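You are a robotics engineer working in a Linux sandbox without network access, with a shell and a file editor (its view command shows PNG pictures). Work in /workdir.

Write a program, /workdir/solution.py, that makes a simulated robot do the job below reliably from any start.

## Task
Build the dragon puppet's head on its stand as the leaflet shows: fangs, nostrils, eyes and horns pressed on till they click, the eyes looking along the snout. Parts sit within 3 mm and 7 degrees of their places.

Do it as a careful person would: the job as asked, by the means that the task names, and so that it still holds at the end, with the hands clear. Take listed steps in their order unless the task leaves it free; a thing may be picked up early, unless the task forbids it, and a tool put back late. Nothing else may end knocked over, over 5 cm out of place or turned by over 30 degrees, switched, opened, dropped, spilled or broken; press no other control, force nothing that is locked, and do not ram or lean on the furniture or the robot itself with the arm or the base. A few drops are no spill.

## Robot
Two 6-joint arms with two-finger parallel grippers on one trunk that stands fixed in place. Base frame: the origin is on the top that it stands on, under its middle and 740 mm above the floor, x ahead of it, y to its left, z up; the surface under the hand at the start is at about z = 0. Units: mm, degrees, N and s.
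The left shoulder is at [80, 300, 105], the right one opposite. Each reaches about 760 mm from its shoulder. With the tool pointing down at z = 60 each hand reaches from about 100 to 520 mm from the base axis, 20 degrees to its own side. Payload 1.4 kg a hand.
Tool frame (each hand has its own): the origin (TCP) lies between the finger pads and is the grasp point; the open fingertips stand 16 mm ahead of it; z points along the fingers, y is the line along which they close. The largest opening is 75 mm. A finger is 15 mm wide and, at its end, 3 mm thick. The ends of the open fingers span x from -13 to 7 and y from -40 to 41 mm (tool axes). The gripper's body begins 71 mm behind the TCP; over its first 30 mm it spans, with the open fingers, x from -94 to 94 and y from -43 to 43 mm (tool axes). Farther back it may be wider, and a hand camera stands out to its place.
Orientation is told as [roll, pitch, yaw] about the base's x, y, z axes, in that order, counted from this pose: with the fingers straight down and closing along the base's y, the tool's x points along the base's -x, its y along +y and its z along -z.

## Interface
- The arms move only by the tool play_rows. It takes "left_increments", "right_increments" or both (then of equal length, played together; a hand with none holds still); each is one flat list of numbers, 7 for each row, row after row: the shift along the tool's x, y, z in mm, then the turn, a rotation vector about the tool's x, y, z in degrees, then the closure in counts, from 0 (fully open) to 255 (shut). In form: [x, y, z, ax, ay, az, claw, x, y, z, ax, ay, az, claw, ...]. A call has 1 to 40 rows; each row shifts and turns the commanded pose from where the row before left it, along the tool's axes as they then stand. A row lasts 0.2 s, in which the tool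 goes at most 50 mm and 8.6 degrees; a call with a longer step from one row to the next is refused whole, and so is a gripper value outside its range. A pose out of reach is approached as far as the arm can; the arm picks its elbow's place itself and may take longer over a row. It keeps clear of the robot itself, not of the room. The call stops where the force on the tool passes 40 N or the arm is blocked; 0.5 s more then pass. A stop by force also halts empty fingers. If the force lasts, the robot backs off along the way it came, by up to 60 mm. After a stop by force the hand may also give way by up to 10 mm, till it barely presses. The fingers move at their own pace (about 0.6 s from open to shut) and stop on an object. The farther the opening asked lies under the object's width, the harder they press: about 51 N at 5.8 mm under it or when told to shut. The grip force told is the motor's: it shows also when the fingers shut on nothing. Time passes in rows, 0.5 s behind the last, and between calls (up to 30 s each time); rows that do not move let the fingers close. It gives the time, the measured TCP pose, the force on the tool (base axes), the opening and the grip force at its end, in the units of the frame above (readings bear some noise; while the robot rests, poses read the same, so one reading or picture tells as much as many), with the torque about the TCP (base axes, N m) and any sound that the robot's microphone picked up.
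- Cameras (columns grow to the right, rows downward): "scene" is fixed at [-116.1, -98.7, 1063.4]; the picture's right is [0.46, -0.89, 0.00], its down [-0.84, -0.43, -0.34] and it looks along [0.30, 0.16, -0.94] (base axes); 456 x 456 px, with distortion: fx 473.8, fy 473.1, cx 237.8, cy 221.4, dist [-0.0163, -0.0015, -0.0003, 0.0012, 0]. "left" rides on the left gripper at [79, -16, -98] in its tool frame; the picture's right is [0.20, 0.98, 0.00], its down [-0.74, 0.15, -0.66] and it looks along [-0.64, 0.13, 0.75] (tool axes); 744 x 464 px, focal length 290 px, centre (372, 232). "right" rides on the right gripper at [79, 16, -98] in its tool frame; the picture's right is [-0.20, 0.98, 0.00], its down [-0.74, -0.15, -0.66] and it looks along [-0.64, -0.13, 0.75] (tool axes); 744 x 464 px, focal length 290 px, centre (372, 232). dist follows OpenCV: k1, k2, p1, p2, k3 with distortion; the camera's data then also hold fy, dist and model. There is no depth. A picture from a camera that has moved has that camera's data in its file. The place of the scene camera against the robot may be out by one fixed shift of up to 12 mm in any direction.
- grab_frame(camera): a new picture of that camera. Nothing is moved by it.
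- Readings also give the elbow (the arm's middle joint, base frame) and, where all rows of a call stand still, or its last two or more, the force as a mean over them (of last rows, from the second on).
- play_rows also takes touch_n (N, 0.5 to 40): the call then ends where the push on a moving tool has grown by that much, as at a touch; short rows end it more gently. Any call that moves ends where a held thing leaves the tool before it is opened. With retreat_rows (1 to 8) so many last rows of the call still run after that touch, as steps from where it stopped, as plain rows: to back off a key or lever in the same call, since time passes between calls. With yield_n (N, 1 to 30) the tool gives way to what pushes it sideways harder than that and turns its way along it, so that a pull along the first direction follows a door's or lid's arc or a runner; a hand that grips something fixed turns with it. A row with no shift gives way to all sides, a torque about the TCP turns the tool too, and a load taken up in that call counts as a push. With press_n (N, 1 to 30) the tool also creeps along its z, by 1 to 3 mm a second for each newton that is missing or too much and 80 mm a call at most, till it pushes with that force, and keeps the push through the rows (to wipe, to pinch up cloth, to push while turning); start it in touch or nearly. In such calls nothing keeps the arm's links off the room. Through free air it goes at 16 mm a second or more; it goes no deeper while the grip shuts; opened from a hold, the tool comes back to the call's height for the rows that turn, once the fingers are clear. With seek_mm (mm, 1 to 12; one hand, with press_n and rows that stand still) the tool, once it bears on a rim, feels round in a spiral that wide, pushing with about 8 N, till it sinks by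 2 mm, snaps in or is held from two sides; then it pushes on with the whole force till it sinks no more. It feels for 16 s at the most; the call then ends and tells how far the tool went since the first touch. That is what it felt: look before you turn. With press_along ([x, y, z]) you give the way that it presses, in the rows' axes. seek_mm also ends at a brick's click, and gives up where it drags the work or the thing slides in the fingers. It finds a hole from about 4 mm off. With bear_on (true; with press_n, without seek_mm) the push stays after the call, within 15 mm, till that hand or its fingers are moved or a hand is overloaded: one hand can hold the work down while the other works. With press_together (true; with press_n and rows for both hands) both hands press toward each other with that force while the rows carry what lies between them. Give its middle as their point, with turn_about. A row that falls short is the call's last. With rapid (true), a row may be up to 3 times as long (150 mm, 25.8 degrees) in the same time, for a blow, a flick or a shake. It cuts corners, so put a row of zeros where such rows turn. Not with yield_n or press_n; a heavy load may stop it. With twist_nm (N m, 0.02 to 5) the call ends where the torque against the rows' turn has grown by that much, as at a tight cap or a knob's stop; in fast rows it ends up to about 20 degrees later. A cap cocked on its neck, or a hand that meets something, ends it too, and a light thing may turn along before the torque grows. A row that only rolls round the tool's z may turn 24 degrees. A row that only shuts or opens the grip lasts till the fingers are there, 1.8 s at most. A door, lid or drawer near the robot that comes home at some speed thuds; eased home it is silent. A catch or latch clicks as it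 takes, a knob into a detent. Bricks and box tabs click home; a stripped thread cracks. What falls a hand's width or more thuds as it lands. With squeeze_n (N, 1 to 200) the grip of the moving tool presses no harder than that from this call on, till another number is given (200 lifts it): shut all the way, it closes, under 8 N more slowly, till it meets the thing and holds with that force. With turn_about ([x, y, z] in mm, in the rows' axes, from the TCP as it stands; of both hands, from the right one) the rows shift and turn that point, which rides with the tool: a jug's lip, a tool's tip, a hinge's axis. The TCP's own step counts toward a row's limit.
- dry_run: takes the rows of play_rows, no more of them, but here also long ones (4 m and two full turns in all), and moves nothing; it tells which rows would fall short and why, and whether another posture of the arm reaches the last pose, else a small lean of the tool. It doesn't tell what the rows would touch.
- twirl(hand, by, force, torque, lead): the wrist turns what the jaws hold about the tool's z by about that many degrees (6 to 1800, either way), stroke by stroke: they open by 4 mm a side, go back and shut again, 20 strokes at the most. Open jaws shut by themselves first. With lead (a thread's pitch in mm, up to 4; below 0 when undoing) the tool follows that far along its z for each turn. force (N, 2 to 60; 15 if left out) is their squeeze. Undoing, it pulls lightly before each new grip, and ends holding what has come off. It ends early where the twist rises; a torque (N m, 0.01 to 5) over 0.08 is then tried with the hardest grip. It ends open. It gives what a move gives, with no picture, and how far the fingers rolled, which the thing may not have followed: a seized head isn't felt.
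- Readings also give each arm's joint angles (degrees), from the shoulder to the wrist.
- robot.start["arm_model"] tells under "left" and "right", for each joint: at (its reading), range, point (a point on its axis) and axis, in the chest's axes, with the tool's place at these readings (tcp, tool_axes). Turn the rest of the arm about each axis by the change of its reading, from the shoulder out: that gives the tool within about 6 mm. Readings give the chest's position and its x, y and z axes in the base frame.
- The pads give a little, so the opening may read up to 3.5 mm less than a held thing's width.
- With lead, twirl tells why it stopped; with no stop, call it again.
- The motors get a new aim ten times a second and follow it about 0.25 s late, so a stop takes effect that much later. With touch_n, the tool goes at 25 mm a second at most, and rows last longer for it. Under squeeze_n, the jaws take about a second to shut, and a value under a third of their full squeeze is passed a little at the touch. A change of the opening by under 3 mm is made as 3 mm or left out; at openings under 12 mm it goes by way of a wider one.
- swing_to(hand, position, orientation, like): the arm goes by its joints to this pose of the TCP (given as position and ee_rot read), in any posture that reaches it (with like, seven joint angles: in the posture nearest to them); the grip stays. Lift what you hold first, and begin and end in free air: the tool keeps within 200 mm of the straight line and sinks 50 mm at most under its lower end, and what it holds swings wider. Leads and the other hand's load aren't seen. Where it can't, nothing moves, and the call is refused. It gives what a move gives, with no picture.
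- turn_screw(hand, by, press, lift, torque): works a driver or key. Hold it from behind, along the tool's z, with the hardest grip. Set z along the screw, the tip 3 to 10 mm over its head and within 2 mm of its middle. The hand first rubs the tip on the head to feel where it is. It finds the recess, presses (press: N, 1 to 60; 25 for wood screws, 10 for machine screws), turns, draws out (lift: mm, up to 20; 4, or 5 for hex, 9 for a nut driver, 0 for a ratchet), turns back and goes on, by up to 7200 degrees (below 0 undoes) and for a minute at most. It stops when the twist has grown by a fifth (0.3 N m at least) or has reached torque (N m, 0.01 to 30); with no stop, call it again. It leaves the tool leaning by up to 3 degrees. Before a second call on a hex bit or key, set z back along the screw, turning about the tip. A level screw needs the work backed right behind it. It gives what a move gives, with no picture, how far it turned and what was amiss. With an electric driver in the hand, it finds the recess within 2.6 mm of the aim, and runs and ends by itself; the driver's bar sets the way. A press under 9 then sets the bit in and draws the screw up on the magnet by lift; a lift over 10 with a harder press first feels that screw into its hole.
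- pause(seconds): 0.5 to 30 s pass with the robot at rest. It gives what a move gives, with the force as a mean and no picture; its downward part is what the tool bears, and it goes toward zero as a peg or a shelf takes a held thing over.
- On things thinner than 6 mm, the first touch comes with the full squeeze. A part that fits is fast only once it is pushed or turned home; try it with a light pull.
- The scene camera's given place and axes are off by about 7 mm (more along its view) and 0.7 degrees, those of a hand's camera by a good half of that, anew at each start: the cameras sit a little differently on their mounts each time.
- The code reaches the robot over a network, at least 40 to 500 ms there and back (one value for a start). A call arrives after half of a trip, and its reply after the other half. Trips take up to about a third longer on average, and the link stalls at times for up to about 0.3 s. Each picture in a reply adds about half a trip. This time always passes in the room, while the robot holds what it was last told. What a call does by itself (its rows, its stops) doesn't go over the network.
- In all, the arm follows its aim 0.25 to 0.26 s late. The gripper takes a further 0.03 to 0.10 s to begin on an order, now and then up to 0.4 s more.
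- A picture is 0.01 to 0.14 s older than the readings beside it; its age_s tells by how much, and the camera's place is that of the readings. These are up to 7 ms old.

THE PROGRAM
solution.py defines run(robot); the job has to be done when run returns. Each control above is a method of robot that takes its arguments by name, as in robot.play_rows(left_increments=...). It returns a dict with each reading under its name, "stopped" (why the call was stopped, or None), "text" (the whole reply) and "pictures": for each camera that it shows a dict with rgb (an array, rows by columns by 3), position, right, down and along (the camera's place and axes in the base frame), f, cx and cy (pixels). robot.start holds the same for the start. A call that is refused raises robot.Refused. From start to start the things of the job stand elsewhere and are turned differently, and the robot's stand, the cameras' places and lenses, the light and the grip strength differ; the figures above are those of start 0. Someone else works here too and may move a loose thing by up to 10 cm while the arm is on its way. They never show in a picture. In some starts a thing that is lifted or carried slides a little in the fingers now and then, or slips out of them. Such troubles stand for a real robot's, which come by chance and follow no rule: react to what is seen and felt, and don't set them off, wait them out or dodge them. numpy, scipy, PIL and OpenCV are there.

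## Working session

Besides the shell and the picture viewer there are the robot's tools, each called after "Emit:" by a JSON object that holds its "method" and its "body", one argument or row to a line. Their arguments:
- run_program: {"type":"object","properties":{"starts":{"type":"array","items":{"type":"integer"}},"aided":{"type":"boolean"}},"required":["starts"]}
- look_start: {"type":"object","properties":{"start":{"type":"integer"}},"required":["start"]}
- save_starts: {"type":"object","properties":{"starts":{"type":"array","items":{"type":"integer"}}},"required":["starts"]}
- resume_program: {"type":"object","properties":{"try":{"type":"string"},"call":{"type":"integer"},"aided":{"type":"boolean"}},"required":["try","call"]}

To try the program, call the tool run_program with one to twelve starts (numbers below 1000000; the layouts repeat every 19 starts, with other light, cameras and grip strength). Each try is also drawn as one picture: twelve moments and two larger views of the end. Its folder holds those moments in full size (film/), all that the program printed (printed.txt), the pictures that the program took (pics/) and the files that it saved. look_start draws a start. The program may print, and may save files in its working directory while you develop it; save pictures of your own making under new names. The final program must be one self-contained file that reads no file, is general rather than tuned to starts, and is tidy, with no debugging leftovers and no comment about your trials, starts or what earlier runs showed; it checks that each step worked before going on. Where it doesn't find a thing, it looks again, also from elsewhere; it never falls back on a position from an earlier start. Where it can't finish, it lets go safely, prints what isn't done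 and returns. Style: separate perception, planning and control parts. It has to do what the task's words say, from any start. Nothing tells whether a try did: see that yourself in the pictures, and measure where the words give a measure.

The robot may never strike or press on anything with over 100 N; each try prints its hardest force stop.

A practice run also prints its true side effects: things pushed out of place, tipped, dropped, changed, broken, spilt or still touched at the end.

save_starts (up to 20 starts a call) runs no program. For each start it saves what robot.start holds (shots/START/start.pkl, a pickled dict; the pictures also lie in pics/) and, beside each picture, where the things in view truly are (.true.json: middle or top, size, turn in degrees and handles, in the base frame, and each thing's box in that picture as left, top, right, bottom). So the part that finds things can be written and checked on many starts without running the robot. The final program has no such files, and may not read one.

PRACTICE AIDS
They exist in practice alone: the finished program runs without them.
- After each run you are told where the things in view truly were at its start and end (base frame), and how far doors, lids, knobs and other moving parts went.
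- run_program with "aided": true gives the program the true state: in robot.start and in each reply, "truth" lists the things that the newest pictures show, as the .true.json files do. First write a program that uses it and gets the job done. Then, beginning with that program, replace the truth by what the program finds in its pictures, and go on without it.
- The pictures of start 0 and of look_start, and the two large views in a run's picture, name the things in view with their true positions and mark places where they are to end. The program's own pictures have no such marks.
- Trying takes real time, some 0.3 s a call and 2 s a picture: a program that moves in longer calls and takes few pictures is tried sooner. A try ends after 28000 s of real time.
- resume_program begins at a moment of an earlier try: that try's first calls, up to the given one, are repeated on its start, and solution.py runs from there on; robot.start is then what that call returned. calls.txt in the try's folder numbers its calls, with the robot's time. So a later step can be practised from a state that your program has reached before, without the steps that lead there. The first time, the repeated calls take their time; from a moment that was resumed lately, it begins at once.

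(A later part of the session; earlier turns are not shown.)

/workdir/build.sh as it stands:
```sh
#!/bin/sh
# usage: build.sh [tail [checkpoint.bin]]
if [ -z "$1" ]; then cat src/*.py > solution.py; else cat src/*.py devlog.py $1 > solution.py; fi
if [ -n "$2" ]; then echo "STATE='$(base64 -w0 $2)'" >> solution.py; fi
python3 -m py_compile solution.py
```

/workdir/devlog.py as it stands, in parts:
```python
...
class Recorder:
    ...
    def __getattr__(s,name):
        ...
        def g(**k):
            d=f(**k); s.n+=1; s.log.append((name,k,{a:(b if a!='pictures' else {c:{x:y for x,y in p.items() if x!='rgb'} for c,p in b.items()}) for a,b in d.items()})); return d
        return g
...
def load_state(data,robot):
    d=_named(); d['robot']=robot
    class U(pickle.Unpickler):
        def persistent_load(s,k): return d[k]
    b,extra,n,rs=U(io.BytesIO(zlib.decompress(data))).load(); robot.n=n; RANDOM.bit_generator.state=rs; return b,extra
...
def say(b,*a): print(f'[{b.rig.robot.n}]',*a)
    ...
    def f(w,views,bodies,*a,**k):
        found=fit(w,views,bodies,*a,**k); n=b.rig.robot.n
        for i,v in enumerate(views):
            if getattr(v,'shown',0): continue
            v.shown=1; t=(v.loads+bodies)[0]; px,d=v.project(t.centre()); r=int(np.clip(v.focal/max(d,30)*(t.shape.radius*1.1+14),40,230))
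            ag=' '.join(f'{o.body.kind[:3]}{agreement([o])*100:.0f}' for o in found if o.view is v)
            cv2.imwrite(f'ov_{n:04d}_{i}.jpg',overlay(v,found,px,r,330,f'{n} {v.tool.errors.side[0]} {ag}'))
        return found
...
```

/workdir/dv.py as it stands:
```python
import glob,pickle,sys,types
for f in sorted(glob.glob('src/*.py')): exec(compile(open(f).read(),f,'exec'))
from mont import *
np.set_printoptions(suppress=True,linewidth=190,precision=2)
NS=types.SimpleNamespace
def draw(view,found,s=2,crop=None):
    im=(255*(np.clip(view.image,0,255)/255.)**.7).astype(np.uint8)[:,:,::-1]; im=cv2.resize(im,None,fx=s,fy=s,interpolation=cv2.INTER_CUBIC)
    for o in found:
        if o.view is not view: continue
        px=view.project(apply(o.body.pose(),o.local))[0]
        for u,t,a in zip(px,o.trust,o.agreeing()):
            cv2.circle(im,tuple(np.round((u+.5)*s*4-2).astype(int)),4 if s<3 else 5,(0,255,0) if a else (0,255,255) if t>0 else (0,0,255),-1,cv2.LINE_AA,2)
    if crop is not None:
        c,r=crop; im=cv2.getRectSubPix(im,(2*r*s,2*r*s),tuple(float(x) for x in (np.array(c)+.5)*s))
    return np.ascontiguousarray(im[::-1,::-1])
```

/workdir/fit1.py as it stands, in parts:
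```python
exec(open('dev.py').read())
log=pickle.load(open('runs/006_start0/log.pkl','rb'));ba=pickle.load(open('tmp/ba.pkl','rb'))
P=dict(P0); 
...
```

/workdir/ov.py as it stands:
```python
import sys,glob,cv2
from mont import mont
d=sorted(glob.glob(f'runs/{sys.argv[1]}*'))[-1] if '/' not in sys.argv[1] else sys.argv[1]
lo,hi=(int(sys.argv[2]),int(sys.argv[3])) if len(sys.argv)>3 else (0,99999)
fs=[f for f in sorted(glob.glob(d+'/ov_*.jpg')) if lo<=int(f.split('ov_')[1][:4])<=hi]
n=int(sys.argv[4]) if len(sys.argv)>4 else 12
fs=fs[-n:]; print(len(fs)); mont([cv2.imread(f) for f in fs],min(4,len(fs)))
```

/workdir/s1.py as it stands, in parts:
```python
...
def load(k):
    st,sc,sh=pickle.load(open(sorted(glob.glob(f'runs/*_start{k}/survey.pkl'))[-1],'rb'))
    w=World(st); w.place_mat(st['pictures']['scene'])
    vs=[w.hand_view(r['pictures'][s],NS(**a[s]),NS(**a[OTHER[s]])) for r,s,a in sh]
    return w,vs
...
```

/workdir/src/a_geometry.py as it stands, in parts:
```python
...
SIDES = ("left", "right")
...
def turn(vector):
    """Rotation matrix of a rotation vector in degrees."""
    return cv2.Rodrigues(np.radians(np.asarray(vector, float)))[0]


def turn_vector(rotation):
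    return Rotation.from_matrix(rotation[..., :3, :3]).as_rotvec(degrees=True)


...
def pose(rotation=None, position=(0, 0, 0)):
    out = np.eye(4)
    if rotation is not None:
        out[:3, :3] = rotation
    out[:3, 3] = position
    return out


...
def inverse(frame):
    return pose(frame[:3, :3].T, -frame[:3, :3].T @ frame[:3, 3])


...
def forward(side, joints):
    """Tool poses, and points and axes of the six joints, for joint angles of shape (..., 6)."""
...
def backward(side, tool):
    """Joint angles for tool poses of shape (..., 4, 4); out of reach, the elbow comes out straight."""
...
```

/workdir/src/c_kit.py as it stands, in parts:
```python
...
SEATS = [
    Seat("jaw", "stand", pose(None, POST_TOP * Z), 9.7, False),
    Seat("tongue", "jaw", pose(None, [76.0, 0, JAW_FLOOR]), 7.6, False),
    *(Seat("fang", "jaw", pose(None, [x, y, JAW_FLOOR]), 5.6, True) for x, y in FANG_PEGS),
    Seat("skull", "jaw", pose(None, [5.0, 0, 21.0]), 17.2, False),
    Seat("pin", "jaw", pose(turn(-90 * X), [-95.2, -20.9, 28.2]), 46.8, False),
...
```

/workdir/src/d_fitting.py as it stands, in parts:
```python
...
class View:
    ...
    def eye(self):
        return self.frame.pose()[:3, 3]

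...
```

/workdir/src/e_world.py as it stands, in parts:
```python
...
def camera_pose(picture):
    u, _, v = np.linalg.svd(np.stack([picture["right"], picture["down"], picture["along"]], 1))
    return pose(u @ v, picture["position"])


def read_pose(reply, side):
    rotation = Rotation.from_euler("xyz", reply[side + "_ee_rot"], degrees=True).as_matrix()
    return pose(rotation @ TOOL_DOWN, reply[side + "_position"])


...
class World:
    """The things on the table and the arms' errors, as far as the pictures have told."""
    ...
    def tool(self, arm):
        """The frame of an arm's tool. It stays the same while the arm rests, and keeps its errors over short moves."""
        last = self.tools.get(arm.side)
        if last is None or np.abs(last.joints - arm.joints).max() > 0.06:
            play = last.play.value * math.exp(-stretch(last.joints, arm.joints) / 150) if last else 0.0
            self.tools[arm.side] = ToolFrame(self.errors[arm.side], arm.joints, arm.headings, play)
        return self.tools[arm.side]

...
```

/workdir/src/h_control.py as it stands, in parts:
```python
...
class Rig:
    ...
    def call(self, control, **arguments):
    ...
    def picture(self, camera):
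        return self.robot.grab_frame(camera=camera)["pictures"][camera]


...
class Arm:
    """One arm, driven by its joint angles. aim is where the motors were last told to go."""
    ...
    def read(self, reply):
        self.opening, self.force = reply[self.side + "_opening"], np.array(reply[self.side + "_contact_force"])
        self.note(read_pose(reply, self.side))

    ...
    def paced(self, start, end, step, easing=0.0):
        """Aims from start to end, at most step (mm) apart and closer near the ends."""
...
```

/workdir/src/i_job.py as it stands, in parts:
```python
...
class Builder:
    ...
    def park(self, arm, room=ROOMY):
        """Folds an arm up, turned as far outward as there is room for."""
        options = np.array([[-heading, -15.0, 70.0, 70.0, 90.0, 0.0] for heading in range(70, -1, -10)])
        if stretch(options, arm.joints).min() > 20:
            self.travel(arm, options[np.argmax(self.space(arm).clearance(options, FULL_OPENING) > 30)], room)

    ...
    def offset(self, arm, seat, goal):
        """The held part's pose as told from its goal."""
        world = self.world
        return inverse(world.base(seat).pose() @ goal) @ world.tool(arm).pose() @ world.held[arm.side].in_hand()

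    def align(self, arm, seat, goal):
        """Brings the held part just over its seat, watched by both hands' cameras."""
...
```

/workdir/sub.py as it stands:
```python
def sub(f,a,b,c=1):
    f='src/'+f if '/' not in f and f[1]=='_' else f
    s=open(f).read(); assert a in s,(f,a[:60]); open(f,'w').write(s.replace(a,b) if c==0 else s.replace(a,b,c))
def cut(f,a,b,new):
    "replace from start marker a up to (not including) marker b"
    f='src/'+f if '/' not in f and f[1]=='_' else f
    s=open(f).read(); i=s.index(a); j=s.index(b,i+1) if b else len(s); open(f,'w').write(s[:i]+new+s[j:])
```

View /workdir/tmp/a.png

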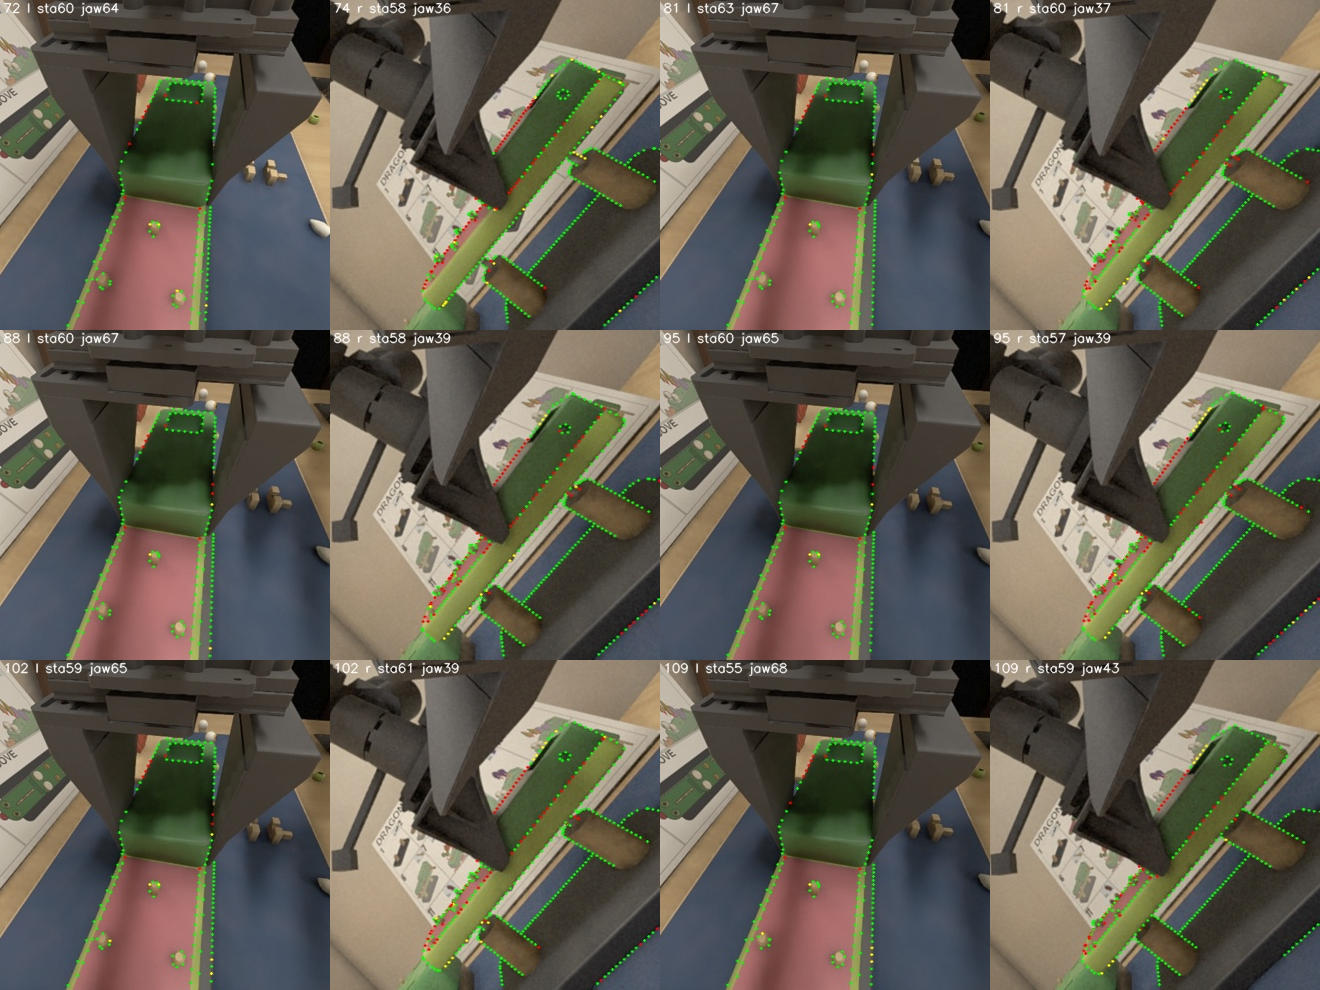

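```bash
cd /workdir
ls runs/012_start0/pics | head -5; ls runs/012_start0/pics | tail -3; sed -n 70,84p runs/012_start0/calls.txt | cut -c1-150
cat > rp.py <<'E'
"offline replay of a logged try"
from dv import *
exec(compile(open('devlog.py').read(),'devlog.py','exec'))
class Replay:
    class Refused(Exception): pass
    def __init__(s,run):
        s.dir=sorted(glob.glob(f'runs/{run}*'))[-1]; s.log=pickle.load(open(s.dir+'/log.pkl','rb')); s.n=0
        s.end=max(int(f.split('ck_')[1].split('_')[0]) for f in glob.glob(s.dir+'/ck_*')); s.first=s.end-len(s.log)
        s.pics=sorted(glob.glob(s.dir+'/pics/*.png')); grabs=[i for i,l in enumerate(s.log) if l[0]=='grab_frame']
        s.pic=dict(zip(grabs,s.pics[len(s.pics)-len(grabs):]))
    def reply(s,i):
        d=dict(s.log[i][2])
        if i in s.pic: d['pictures']={c:dict(p,rgb=cv2.imread(s.pic[i])[:,:,::-1]) for c,p in d['pictures'].items()}
        return d
    def __getattr__(s,name):
        def g(**k):
            i=s.n-s.first
            if i>=len(s.log) or s.log[i][0]!=name: raise EOFError(f'replay diverged at {s.n}')
            s.n+=1; return s.reply(i)
        return g
def resume(run,ck):
    r=Replay(run); f=ck if '/' in str(ck) else glob.glob(f'{r.dir}/ck_{ck}_*')[0]; return load_state(open(f,'rb').read(),r)
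E
cat > x1.py <<'E'
from rp import *
b,(side,goal)=resume('012',70); w=b.world; arm=b.arms[side]; seat=SEATS[0]
pl=Arm.play
def play(s,aims,*a,**k):
    pl(s,aims,*a,**k)
    if s is arm: say(b,'aim-q',s.aim-s.joints,'q',s.joints,'h',s.headings.round(1))
Arm.play=play
ft=World.fit
def fit(w,*a,**k):
    o=b.offset(arm,seat,goal); r=ft(w,*a,**k); p=b.offset(arm,seat,goal); say(b,'   FIT',o[:3,3],'->',p[:3,3],turn_vector(p),'q',arm.joints,'play',w.tool(arm).play.value); return r
World.fit=fit
b.align(arm,seat,goal); print([u.value for u in w.errors[side].unknowns])
E
python3 x1.py
```

```text
000_left.json
000_left.png
000_right.json
000_right.png
000_scene.json
135_left.png
136_right.json
136_right.png
70 205.6 s play_rows
71 211.9 s play_rows
72 212.1 s grab_frame
73 221.3 s play_rows
74 221.5 s grab_frame
75 223.4 s play_rows
76 225.3 s play_rows
77 226.9 s play_rows
78 228.4 s play_rows
79 229.9 s play_rows
80 230.1 s grab_frame
81 230.4 s grab_frame
82 232.1 s play_rows
83 233.8 s play_rows
84 235.4 s play_rows
[71] aim-q [ 0.31  0.06 -0.59  0.29  0.48  0.3 ] q [ 39.67  24.05  77.4   73.06  86.91 -54.54] h [ 1.  1. -1.  1. -1.  1.]
[72]    FIT [ 2.09  2.98 17.78] -> [ 4.31  5.25 17.32] [-0.27 -0.05  0.27] q [ 39.86  23.53  78.05  72.91  86.91 -54.37] play [ 0. -0.  0.  0. -0.  0.]
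[74]    FIT [ 2.88  3.13 16.98] -> [ 1.99  3.16 17.23] [ 1.42 -0.22 -0.07] q [ 39.7   24.07  77.37  73.07  86.9  -54.62] play [ 0.13 -0.    0.07  0.09 -0.07  0.04]
[75] aim-q [ 0.16 -0.78  0.44 -0.58  0.47  0.28] q [ 40.29  24.13  78.52  71.01  87.66 -54.2 ] h [ 1.  1.  1. -1.  1.  1.]
[76] aim-q [-0.01 -0.86  0.04 -0.07  0.13 -0.22] q [ 40.24  23.65  79.61  69.91  87.91 -53.82] h [ 1. -1.  1. -1.  1.  1.]
[77] aim-q [ 0.09 -0.81 -0.24  0.12  0.1  -0.06] q [ 40.05  23.53  78.97  70.55  87.86 -54.09] h [-0.9 -1.  -1.   1.   1.  -1. ]
[78] aim-q [ 0.15 -0.59  0.02 -0.1   0.12  0.09] q [ 40.2   23.63  79.46  70.21  87.65 -54.35] h [ 0.3 -0.1  1.  -1.  -1.  -1. ]
[79] aim-q [ 0.11 -0.85 -0.13  0.09  0.34  0.15] q [ 40.07  23.56  79.04  70.48  87.58 -54.06] h [-0.8 -0.1 -1.   1.  -1.   1. ]
[81]    FIT [ 0.72  1.94 13.42] -> [-1.96  1.52 13.09] [-0.27  0.12  0.24] q [ 40.28  22.97  79.79  70.29  87.65 -53.81] play [ 0.31  0.06 -0.04 -0.05 -0.1   0.03]
[82] aim-q [-0.1  -0.55  0.05 -0.15  0.12 -0.09] q [ 39.9   23.61  79.35  70.86  87.52 -54.39] h [-1.  1. -1.  1. -1. -1.]
[83] aim-q [ 0.03 -0.94  0.15 -0.15  0.25  0.14] q [ 39.67  23.26  79.73  70.41  87.56 -54.68] h [-1. -1.  1. -1. -1. -1.]
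[84] aim-q [ 0.02 -0.7  -0.22 -0.02  0.1   0.09] q [ 39.84  23.24  79.72  70.62  87.7  -54.34] h [ 0.4 -1.   1.   0.7  0.   1. ]
[85] aim-q [-0.08 -0.66 -0.05 -0.19 -0.06 -0.1 ] q [ 39.78  23.2   79.49  70.53  87.71 -54.38] h [ 0.4 -1.  -1.   0.   0.   1. ]
[86] aim-q [-0.03 -0.61  0.36 -0.29  0.04 -0.06] q [ 39.7   23.37  79.45  70.87  87.49 -54.48] h [-0.8 -0.1 -1.   1.  -1.  -0.1]
[88]    FIT [ 1.88  2.76 12.67] -> [ 2.    2.59 12.81] [ 0.18 -0.14  0.16] q [ 39.89  22.74  80.22  70.63  87.47 -54.24] play [ 0.29  0.06 -0.05 -0.05 -0.06  0.03]
[89] aim-q [ 0.15 -0.63  0.19 -0.32  0.17 -0.  ] q [ 39.74  23.29  79.4   70.5   87.47 -54.49] h [-0.4  1.  -1.  -1.  -1.  -1. ]
[90] aim-q [ 0.12 -1.06  0.32 -0.21  0.12  0.14] q [ 39.81  23.29  79.72  70.45  87.53 -54.45] h [-0.4  1.   1.  -1.  -1.  -1. ]
[91] aim-q [ 0.16 -1.09  0.29 -0.4   0.05  0.15] q [ 39.82  23.29  79.4   70.73  87.44 -54.53] h [ 0.3  1.  -1.   0.9 -1.  -1. ]
[92] aim-q [ 0.21 -0.92  0.18 -0.27  0.32  0.14] q [ 39.81  23.1   79.9   70.33  87.5  -54.44] h [ 0.3 -0.6  1.  -1.  -1.  -1. ]
[93] aim-q [ 0.21 -0.49  0.05 -0.29  0.15  0.12] q [ 39.85  23.15  79.67  70.53  87.36 -54.5 ] h [ 0.3 -0.6 -0.9  0.7 -1.  -1. ]
[95]    FIT [ 0.45  2.82 12.98] -> [ 0.99  2.39 13.02] [0.06 0.09 0.14] q [ 40.03  22.62  80.32  70.39  87.33 -54.23] play [ 0.18  0.05 -0.03 -0.02 -0.04  0.06]
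[96] aim-q [ 0.18 -0.49  0.1  -0.17  0.35 -0.01] q [ 39.86  23.16  79.67  70.35  87.47 -54.47] h [-0.4  1.  -1.  -0.5 -0.  -1. ]
[97] aim-q [ 0.15 -0.52  0.01  0.14  0.18 -0.02] q [ 40.06  23.22  80.    70.1   87.51 -54.39] h [ 1.   1.   1.  -1.  -0.  -0.3]
[98] aim-q [ 0.05 -0.65 -0.04 -0.07  0.05 -0.08] q [ 40.05  23.11  79.72  70.49  87.51 -54.4 ] h [ 1.   1.  -1.   1.  -0.  -0.3]
[99] aim-q [ 0.02 -0.51  0.12 -0.07  0.04 -0.12] q [ 40.04  23.19  79.63  70.36  87.48 -54.4 ] h [ 1.   1.  -1.  -0.1 -0.  -0.3]
[100] aim-q [ 0.03 -0.7   0.16  0.09  0.17 -0.11] q [ 39.99  23.16  79.67  70.35  87.48 -54.44] h [ 0.4  1.  -1.  -0.1 -0.  -0.3]
[102]    FIT [ 0.03  2.36 12.97] -> [ 0.17  2.18 12.79] [-0.15  0.09  0.1 ] q [ 40.21  22.62  80.34  70.22  87.5  -54.14] play [ 0.17  0.09 -0.04 -0.07 -0.03  0.07]
[array([-1.03,  0.47,  0.5 ,  3.06, -0.7 ,  3.84]), array([-0.39, -1.13,  0.  ,  8.19,  6.81, -2.62]), array([0.  , 0.04, 0.03, 0.22, 0.26, 0.  ]), array([0.08, 0.02, 0.  , 0.19, 0.21, 0.02]), array([0.77, 1.22, 0.41]), array([-0.29, -0.06, -0.05, -4.55,  2.41, -1.09])]
```

```bash
cd /workdir; cat > x2.py <<'E'
from rp import *
r=Replay('012'); L=r.log; M=[];D=[]
for i,(n,k,d) in enumerate(L):
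    if n=='grab_frame':
        s=k['camera']; prev=[x[2] for x in L[:i] if x[0]!='grab_frame'][-1]
        if s=='left':
            m=inverse(read_pose(prev,s))@camera_pose(d['pictures'][s]); M.append(np.r_[m[:3,3],turn_vector(m)])
    elif i>10:
        D.append(backward('left',read_pose(d,'left'))-np.array(d['left_joint angles'])[[0,1,3,4,5,6]])
M=np.array(M); print('mount',M.mean(0),M.std(0)); print(np.std(D,0),np.mean(D,0))
for k in (0,1,2):
  st=pickle.load(open(f'shots/{k}/start.pkl','rb')); m=inverse(read_pose(st,'left'))@camera_pose(st['pictures']['left']); print('start',np.r_[m[:3,3],turn_vector(m)])
m=pose(turn(M.mean(0)[3:]),M.mean(0)[:3])
for i in range(74,102):
    n,k,d=L[i]
    if n=='grab_frame':
        if k['camera']=='left': print('   pic',backward('left',camera_pose(d['pictures']['left'])@inverse(m)))
    else: print(i+1,backward('left',read_pose(d,'left')),np.array(d['left_joint angles'])[[0,1,3,4,5,6]],d['left_position'])
E
python3 x2.py; python3 - <<'E'
import pickle
L=pickle.load(open('/workdir/runs/012_start0/log.pkl','rb')); print(L[99][2]['text'])
E
```

```text
mount [ 79.41 -16.47 -98.4  -34.35 -27.97  74.7 ] [0.96 1.32 0.36 0.04 0.03 0.04]
[0.05 0.06 0.07 0.04 0.06 0.05] [ 0.01 -0.01 -0.   -0.01  0.02  0.  ]
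start [ 79.87 -14.91 -97.97 -34.32 -27.98  74.75]
start [ 78.07 -15.24 -97.83 -34.5  -28.06  74.61]
start [ 77.41 -15.34 -98.48 -34.35 -27.99  74.75]
75 [ 40.29  24.13  78.52  71.01  87.66 -54.2 ] [ 40.3  24.2  78.5  71.1  87.7 -54.2] [369.5, 75.5, 107.9]
76 [ 40.24  23.65  79.61  69.91  87.91 -53.82] [ 40.2  23.6  79.7  69.9  87.9 -53.9] [369.9, 76.3, 106.2]
77 [ 40.05  23.53  78.97  70.55  87.86 -54.09] [ 40.1  23.6  78.9  70.6  87.9 -54.1] [370.7, 77.2, 109.8]
78 [ 40.2   23.63  79.46  70.21  87.65 -54.35] [ 40.2  23.6  79.5  70.2  87.6 -54.3] [369.5, 76.3, 106.9]
79 [ 40.07  23.56  79.04  70.48  87.58 -54.06] [ 40.1  23.5  79.1  70.5  87.6 -54. ] [370.1, 76.5, 109.1]
   pic [ 40.1   23.21  79.53  70.33  87.63 -54.03]
82 [ 39.9   23.61  79.35  70.86  87.52 -54.39] [ 39.9  23.6  79.3  70.9  87.6 -54.4] [368.7, 79.1, 107.4]
83 [ 39.67  23.26  79.73  70.41  87.56 -54.68] [ 39.7  23.2  79.8  70.4  87.6 -54.7] [370.1, 80.2, 108.0]
84 [ 39.84  23.24  79.72  70.62  87.7  -54.34] [ 39.9  23.3  79.7  70.7  87.7 -54.3] [368.8, 80.2, 108.2]
85 [ 39.78  23.2   79.49  70.53  87.71 -54.38] [ 39.8  23.3  79.4  70.6  87.7 -54.4] [370.1, 79.7, 109.5]
86 [ 39.7   23.37  79.45  70.87  87.49 -54.48] [ 39.7  23.3  79.6  70.8  87.5 -54.5] [369.1, 80.4, 108.5]
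   pic [ 39.71  22.99  79.97  70.66  87.45 -54.47]
89 [ 39.74  23.29  79.4   70.5   87.47 -54.49] [ 39.8  23.3  79.5  70.5  87.5 -54.5] [370.3, 79.0, 109.2]
90 [ 39.81  23.29  79.72  70.45  87.53 -54.45] [ 39.8  23.2  79.8  70.4  87.5 -54.5] [369.2, 79.5, 107.8]
91 [ 39.82  23.29  79.4   70.73  87.44 -54.53] [ 39.9  23.2  79.5  70.7  87.5 -54.5] [369.2, 79.1, 109.2]
92 [ 39.81  23.1   79.9   70.33  87.5  -54.44] [ 39.8  23.1  79.9  70.3  87.5 -54.5] [369.0, 79.6, 108.2]
93 [ 39.85  23.15  79.67  70.53  87.36 -54.5 ] [ 39.8  23.2  79.7  70.5  87.3 -54.5] [368.7, 79.0, 108.8]
   pic [ 39.85  22.86  80.07  70.42  87.31 -54.46]
96 [ 39.86  23.16  79.67  70.35  87.47 -54.47] [ 39.9  23.2  79.7  70.4  87.5 -54.5] [369.4, 78.7, 108.8]
97 [ 40.06  23.22  80.    70.1   87.51 -54.39] [ 40.1  23.2  80.1  70.   87.5 -54.4] [368.4, 77.9, 107.0]
98 [ 40.05  23.11  79.72  70.49  87.51 -54.4 ] [ 40.1  23.2  79.6  70.6  87.5 -54.4] [368.1, 78.3, 108.9]
99 [ 40.04  23.19  79.63  70.36  87.48 -54.4 ] [ 40.   23.2  79.7  70.3  87.5 -54.4] [368.8, 77.7, 108.8]
100 [ 39.99  23.16  79.67  70.35  87.48 -54.44] [ 40.   23.2  79.7  70.4  87.5 -54.4] [368.9, 78.0, 108.8]
   pic [ 40.03  22.86  80.09  70.25  87.48 -54.37]
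t: 254.9
left_position: [368.9, 78.0, 108.8]
left_ee_rot: [4.1, -6.0, -94.8]
left_contact_force: [0.7, 0.5, -1.4]
left_mean force: [0.5, -0.17, -1.64]
left_moment: [-0.02, -0.04, 0.0]
left_opening: 51.8
left_gripper_force: 50.6
left_joint angles: [40.0, 23.2, 0.0, 79.7, 70.4, 87.5, -54.4]
left_elbow: [155.0, 220.1, 348.1]
right_position: [219.9, 84.8, 211.6]
right_ee_rot: [86.1, -40.1, -40.7]
right_contact_force: [-0.2, 0.1, 0.7]
right_mean force: [0.17, -0.21, 0.13]
right_moment: [0.01, 0.01, 0.02]
right_opening: 75.1
right_gripper_force: 0.1
right_joint angles: [73.5, -15.4, 0.0, 144.2, -35.5, 116.6, 51.3]
right_elbow: [46.2, -347.9, 360.0]
left joints allow a turn about the tool's z of: [60.0, -180.0]
chest position: [-0.1, -0.1, 104.9]
chest axes: [[1.0, 0.0, 0.0], [0.0, 1.0, 0.0], [0.0, 0.0, 1.0]]
```

```bash
cd /workdir; cat > x2.py <<'E'
from rp import *
r=Replay('012'); L=r.log
for side in SIDES:
  A=[];B=[]
  for i,(n,k,d) in enumerate(L):
    if n=='grab_frame' and k['camera']==side:
        prev=[x[2] for x in L[:i] if x[0]!='grab_frame'][-1]; T=read_pose(prev,side); C=camera_pose(d['pictures'][side])
        A.append(np.c_[T[:3,:3],np.eye(3)]); B.append(C[:3,3]-T[:3,3])
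  x=np.linalg.lstsq(np.vstack(A),np.concatenate(B),rcond=None)[0]; print(side,x,(np.vstack(A)@x-np.concatenate(B)).reshape(-1,3).std(0))
E
python3 x2.py
cat > tail_b.py <<'E'
@guarded
def run(b,extra):
    w=b.world; arm=b.arms['left']; b.park(b.arms['right'])
    arm.play(arm.paced(arm.aim,arm.aim+[0,-3,-2,2,0,0],10),rest=3); a0=arm.aim.copy(); q0=arm.joints.copy()
    def go(d,rest=3,n=1):
        arm.play(np.linspace(arm.aim,a0+d,n+1)[1:],rest=rest); L=b.rig.robot.log[-1][2]
        print(np.round(d,2),'->',arm.joints-q0,L['left_position'])
    z=np.zeros(6); e=np.eye(6)
    go(z);go(z)
    for v in (.1,.2,.3,.4,.5,.6,.4,.3,.2,.1,0,-.1,-.2): go(e[2]*v)
    for v in (.6,-.2,.6,-.2): go(e[2]*v)
    for v in (.6,-.2,.6,-.2): go(e[2]*v,n=6)
    for v in (.15,.3,.45,.3,.15,0,-.15,-.3): go(e[2]*-.2+(e[0]+e[3]+e[4]+e[5])*v)
E
./build.sh tail_b.py runs/012_start0/ck_102_aligned.bin
```

```text
left [ 78.71 -16.37 -97.93  -1.08   1.47   0.31] [0.18 0.15 0.13]
right [ 78.66  16.3  -98.12  -0.11  -0.47   1.11] [0.14 0.13 0.21]
```

Emit:
{"method": "resume_program", "body": {
  "try": "012_start0",
  "call": 102
}}

```text
start 0: the program ran to its end; ended at 319 s after 34 calls; force stops 0; side effects: drg jaw is still touched; picture: runs/013_start0/film.png
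truly, at the start (base frame, mm): lower jaw middle [345.0, 372.0, 28.0], turned -90.0 degrees; red tongue middle [198.0, 429.0, 14.0], turned -120.0 degrees; dragon skull middle [440.0, 379.0, 44.0], turned -90.0 degrees; yellow locking pin middle [328.0, -61.0, 15.0], turned -108.0 degrees; orange snout crest middle [410.0, -145.0, 31.0], turned -90.0 degrees; red neck frill middle [465.0, -195.0, 48.0], turned -90.0 degrees; purple ear middle [410.0, -220.0, 36.0], turned -90.0 degrees; purple ear middle [410.0, -270.0, 36.0], turned -90.0 degrees; white fang middle [298.0, 338.0, 15.0], turned -34.0 degrees; white fang middle [217.0, 43.0, 15.0], turned 46.0 degrees; white fang middle [208.0, 295.0, 15.0], turned -4.0 degrees; lime nostril middle [151.0, -183.0, 6.0], turned 71.0 degrees; round eye middle [358.0, -363.0, 13.0], turned 84.0 degrees; yellow horn middle [295.0, -100.0, 15.0], turned 65.0 degrees; lime nostril middle [328.0, -162.0, 15.0], turned 37.0 degrees; round eye middle [338.0, -268.0, 22.0], turned -21.0 degrees
truly, at the end (base frame, mm): lower jaw middle [367.0, 95.0, 123.0], turned -90.0 degrees; red tongue middle [198.0, 429.0, 14.0], turned -120.0 degrees; dragon skull middle [440.0, 379.0, 44.0], turned -90.0 degrees; yellow locking pin middle [328.0, -61.0, 15.0], turned -108.0 degrees; orange snout crest middle [410.0, -145.0, 31.0], turned -90.0 degrees; red neck frill middle [465.0, -195.0, 48.0], turned -90.0 degrees; purple ear middle [410.0, -220.0, 36.0], turned -90.0 degrees; purple ear middle [410.0, -270.0, 36.0], turned -90.0 degrees; white fang middle [515.0, 383.0, 6.0], turned -98.0 degrees; white fang middle [217.0, 43.0, 15.0], turned 46.0 degrees; white fang middle [208.0, 295.0, 15.0], turned -4.0 degrees; lime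 nostril middle [151.0, -183.0, 6.0], turned 71.0 degrees; round eye middle [358.0, -363.0, 13.0], turned 84.0 degrees; yellow horn middle [295.0, -100.0, 15.0], turned 65.0 degrees; lime nostril middle [328.0, -162.0, 15.0], turned 37.0 degrees; round eye middle [338.0, -268.0, 22.0], turned -21.0 degrees
34.3]
[0.  0.  0.3 0.  0.  0. ] -> [-0.04 -0.18  0.07  0.05 -0.09 -0.03] [366.1, 80.7, 134.3]
[0.  0.  0.4 0.  0.  0. ] -> [ 0.12 -0.27  0.35  0.11  0.12  0.09] [364.7, 81.2, 133.7]
[0.  0.  0.5 0.  0.  0. ] -> [ 0.1  -0.24  0.4   0.03  0.12  0.07] [364.9, 81.2, 133.3]
[0.  0.  0.6 0.  0.  0. ] -> [ 0.1  -0.24  0.4   0.03  0.12  0.07] [364.9, 81.2, 133.3]
[0.  0.  0.4 0.  0.  0. ] -> [ 0.09 -0.26  0.42  0.03  0.12  0.06] [364.9, 81.3, 133.3]
[0.  0.  0.3 0.  0.  0. ] -> [ 0.08 -0.26  0.06  0.25  0.09  0.07] [365.2, 81.0, 134.9]
[0.  0.  0.2 0.  0.  0. ] -> [ 0.07 -0.28  0.07  0.12  0.07  0.07] [365.6, 80.7, 135.0]
[0.  0.  0.1 0.  0.  0. ] -> [ 0.07 -0.28  0.07  0.12  0.07  0.07] [365.6, 80.7, 135.0]
[0. 0. 0. 0. 0. 0.] -> [ 0.03 -0.32 -0.02  0.13  0.02 -0.05] [366.0, 80.6, 135.7]
[-0.  -0.  -0.1 -0.  -0.  -0. ] -> [ 0.06 -0.27 -0.11  0.08  0.09 -0.01] [366.4, 80.2, 135.8]
[-0.  -0.  -0.2 -0.  -0.  -0. ] -> [ 0.06 -0.3  -0.29  0.15  0.06  0.01] [366.6, 79.9, 136.8]
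[0.  0.  0.6 0.  0.  0. ] -> [-0.   -0.34  0.24  0.41 -0.09 -0.03] [364.2, 81.9, 134.5]
[-0.  -0.  -0.2 -0.  -0.  -0. ] -> [ 0.09 -0.37 -0.08  0.01  0.07  0.04] [366.3, 79.9, 136.3]
[0.  0.  0.6 0.  0.  0. ] -> [ 0.07 -0.34  0.2   0.22 -0.06 -0.03] [364.7, 81.0, 134.7]
[-0.  -0.  -0.2 -0.  -0.  -0. ] -> [ 0.05 -0.21 -0.47  0.37  0.1   0.07] [366.5, 80.2, 137.0]
[0.  0.  0.6 0.  0.  0. ] -> [ 0.   -0.37  0.42  0.33 -0.15 -0.03] [363.8, 82.0, 133.8]
[-0.  -0.  -0.2 -0.  -0.  -0. ] -> [-0.   -0.33 -0.39  0.39 -0.14 -0.05] [366.0, 80.2, 137.3]
[0.  0.  0.6 0.  0.  0. ] -> [ 0.11 -0.33  0.54 -0.08  0.06  0.19] [364.6, 81.1, 133.2]
[-0.  -0.  -0.2 -0.  -0.  -0. ] -> [ 0.07 -0.27 -0.49  0.12 -0.02  0.14] [367.0, 79.1, 137.5]
[ 0.15  0.   -0.2   0.15  0.15  0.15] -> [ 0.1  -0.3  -0.32  0.12 -0.01  0.05] [366.5, 79.4, 136.9]
[ 0.3  0.  -0.2  0.3  0.3  0.3] -> [ 0.16 -0.26 -0.37  0.18  0.08  0.1 ] [366.3, 79.3, 136.9]
[ 0.45  0.   -0.2   0.45  0.45  0.45] -> [ 0.33 -0.25 -0.43  0.93  0.21  0.08] [363.7, 80.6, 137.0]
[ 0.3  0.  -0.2  0.3  0.3  0.3] -> [ 0.27 -0.26 -0.48  0.84  0.22  0.34] [364.2, 80.6, 137.3]
[ 0.15  0.   -0.2   0.15  0.15  0.15] -> [ 0.17 -0.25 -0.43  0.56  0.24  0.26] [365.4, 80.5, 137.1]
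[ 0.   0.  -0.2  0.   0.   0. ] -> [ 0.13 -0.24 -0.44  0.57  0.23  0.22] [365.6, 80.7, 137.1]
[-0.15 -0.   -0.2  -0.15 -0.15 -0.15] -> [ 0.1  -0.37 -0.02 -0.28  0.14  0.26] [367.0, 79.4, 136.1]
[-0.3 -0.  -0.2 -0.3 -0.3 -0.3] -> [-0.03 -0.28 -0.19 -0.2   0.12  0.13] [367.8, 79.8, 136.3]
cpu 1 calls 136
```

```bash
cd /workdir; cat > tail_b.py <<'E'
@guarded
def run(b,extra):
    w=b.world; arm=b.arms['left']; b.park(b.arms['right'])
    arm.play(arm.paced(arm.aim,arm.aim+[0,-3,-2,2,0,0],10),rest=3); p0=np.array(b.rig.robot.log[-1][2]['left_position']); q0=arm.joints.copy(); R=forward('left',arm.aim)[0][:3,:3]
    def go(d,n=1,rest=3,tag=''):
        rows=[list(R.T@d/n)+[0,0,0,255]]*n+[[0,0,0,0,0,0,255]]*rest
        L=b.rig.call('play_rows',left_increments=[float(x) for r in rows for x in r])
        print(tag,*[f'{x:.1f}' for x in np.array(L['left_position'])-p0],end=' | ')
    for k in range(8): go(Z*0.01*(-1)**k)
    print('tiny')
    for k in range(10): go(Z*6*(-1)**k)
    print('6mm')
    for k in range(10): go(Z*6*(-1)**k,12)
    print('6mm slow')
    for k in range(14): go(Z*.5)
    print('0.5 steps up')
    for k in range(14): go(X*.5)
    print('0.5 steps x')
    go(-X*7)
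    for k in range(5): b.rig.call('pause',seconds=2); print(b.rig.robot.log[-1][2]['left_position'],end=' ')
E
./build.sh tail_b.py runs/012_start0/ck_102_aligned.bin
```

```text
(no output)
```

Emit:
{"method": "resume_program", "body": {
  "try": "012_start0",
  "call": 102
}}

```text
start 0: the program ran to its end; ended at 389 s after 65 calls; force stops 0; side effects: drg jaw is still touched; picture: runs/014_start0/film.png
truly, at the start (base frame, mm): lower jaw middle [345.0, 372.0, 28.0], turned -90.0 degrees; red tongue middle [198.0, 429.0, 14.0], turned -120.0 degrees; dragon skull middle [440.0, 379.0, 44.0], turned -90.0 degrees; yellow locking pin middle [328.0, -61.0, 15.0], turned -108.0 degrees; orange snout crest middle [410.0, -145.0, 31.0], turned -90.0 degrees; red neck frill middle [465.0, -195.0, 48.0], turned -90.0 degrees; purple ear middle [410.0, -220.0, 36.0], turned -90.0 degrees; purple ear middle [410.0, -270.0, 36.0], turned -90.0 degrees; white fang middle [298.0, 338.0, 15.0], turned -34.0 degrees; white fang middle [217.0, 43.0, 15.0], turned 46.0 degrees; white fang middle [208.0, 295.0, 15.0], turned -4.0 degrees; lime nostril middle [151.0, -183.0, 6.0], turned 71.0 degrees; round eye middle [358.0, -363.0, 13.0], turned 84.0 degrees; yellow horn middle [295.0, -100.0, 15.0], turned 65.0 degrees; lime nostril middle [328.0, -162.0, 15.0], turned 37.0 degrees; round eye middle [338.0, -268.0, 22.0], turned -21.0 degrees
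truly, at the end (base frame, mm): lower jaw middle [368.0, 97.0, 128.0], turned -90.0 degrees; red tongue middle [198.0, 429.0, 14.0], turned -120.0 degrees; dragon skull middle [440.0, 379.0, 44.0], turned -90.0 degrees; yellow locking pin middle [328.0, -61.0, 15.0], turned -108.0 degrees; orange snout crest middle [410.0, -145.0, 31.0], turned -90.0 degrees; red neck frill middle [465.0, -195.0, 48.0], turned -90.0 degrees; purple ear middle [410.0, -220.0, 36.0], turned -90.0 degrees; purple ear middle [410.0, -270.0, 36.0], turned -90.0 degrees; white fang middle [515.0, 383.0, 6.0], turned -98.0 degrees; white fang middle [217.0, 43.0, 15.0], turned 46.0 degrees; white fang middle [208.0, 295.0, 15.0], turned -4.0 degrees; lime nostril middle [151.0, -183.0, 6.0], turned 71.0 degrees; round eye middle [358.0, -363.0, 13.0], turned 84.0 degrees; yellow horn middle [295.0, -100.0, 15.0], turned 65.0 degrees; lime nostril middle [328.0, -162.0, 15.0], turned 37.0 degrees; round eye middle [338.0, -268.0, 22.0], turned -21.0 degrees
 0.1 0.0 0.0 |  0.1 0.0 0.1 |  0.1 -0.1 0.1 |  0.1 -0.1 0.2 |  0.1 -0.1 0.2 |  0.1 -0.1 0.2 |  0.1 -0.1 0.3 |  0.1 -0.1 0.3 | tiny
 -0.1 0.2 7.4 |  -0.5 -0.1 1.0 |  -0.8 0.3 6.0 |  -0.2 0.1 1.0 |  -0.5 0.4 6.5 |  -0.2 0.3 0.9 |  -0.5 0.6 7.1 |  -0.6 0.5 1.3 |  -0.4 0.3 7.2 |  -0.9 0.2 0.7 | 6mm
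 0.2 -0.2 9.4 |  -0.6 0.3 1.5 |  -0.1 -0.1 7.5 |  -0.2 0.0 1.7 |  -0.2 -0.4 8.2 |  -0.7 0.5 1.8 |  -0.5 0.2 7.6 |  0.0 0.1 2.9 |  0.0 0.1 8.1 |  -0.4 0.2 2.1 | 6mm slow
 -0.4 0.3 2.0 |  -0.4 0.3 2.0 |  -0.4 0.4 2.3 |  -0.4 0.4 2.3 |  -0.3 0.3 4.2 |  -0.2 0.3 4.3 |  -0.6 0.6 4.7 |  -0.3 0.1 5.8 |  -0.3 0.0 5.8 |  -0.4 0.3 6.7 |  0.4 -0.3 7.7 |  0.1 0.0 8.8 |  0.1 -0.1 8.8 |  0.2 -0.1 9.7 | 0.5 steps up
 0.2 -0.1 9.7 |  0.2 -0.1 9.7 |  1.2 -0.3 10.1 |  1.2 -0.3 10.1 |  1.2 -0.3 10.1 |  1.7 -0.6 9.6 |  2.5 -0.8 10.0 |  3.8 -1.3 10.5 |  4.0 -1.0 10.4 |  4.1 -1.0 10.4 |  4.7 -1.4 9.8 |  4.7 -1.4 9.8 |  5.9 -1.1 9.4 |  6.2 -0.6 9.4 | 0.5 steps x
 1.1 -0.5 7.8 | [368.0, 79.7, 141.9] [368.0, 79.6, 141.9] [367.9, 79.6, 141.9] [367.8, 79.6, 141.9] [367.8, 79.5, 141.9] cpu 1 calls 167
```

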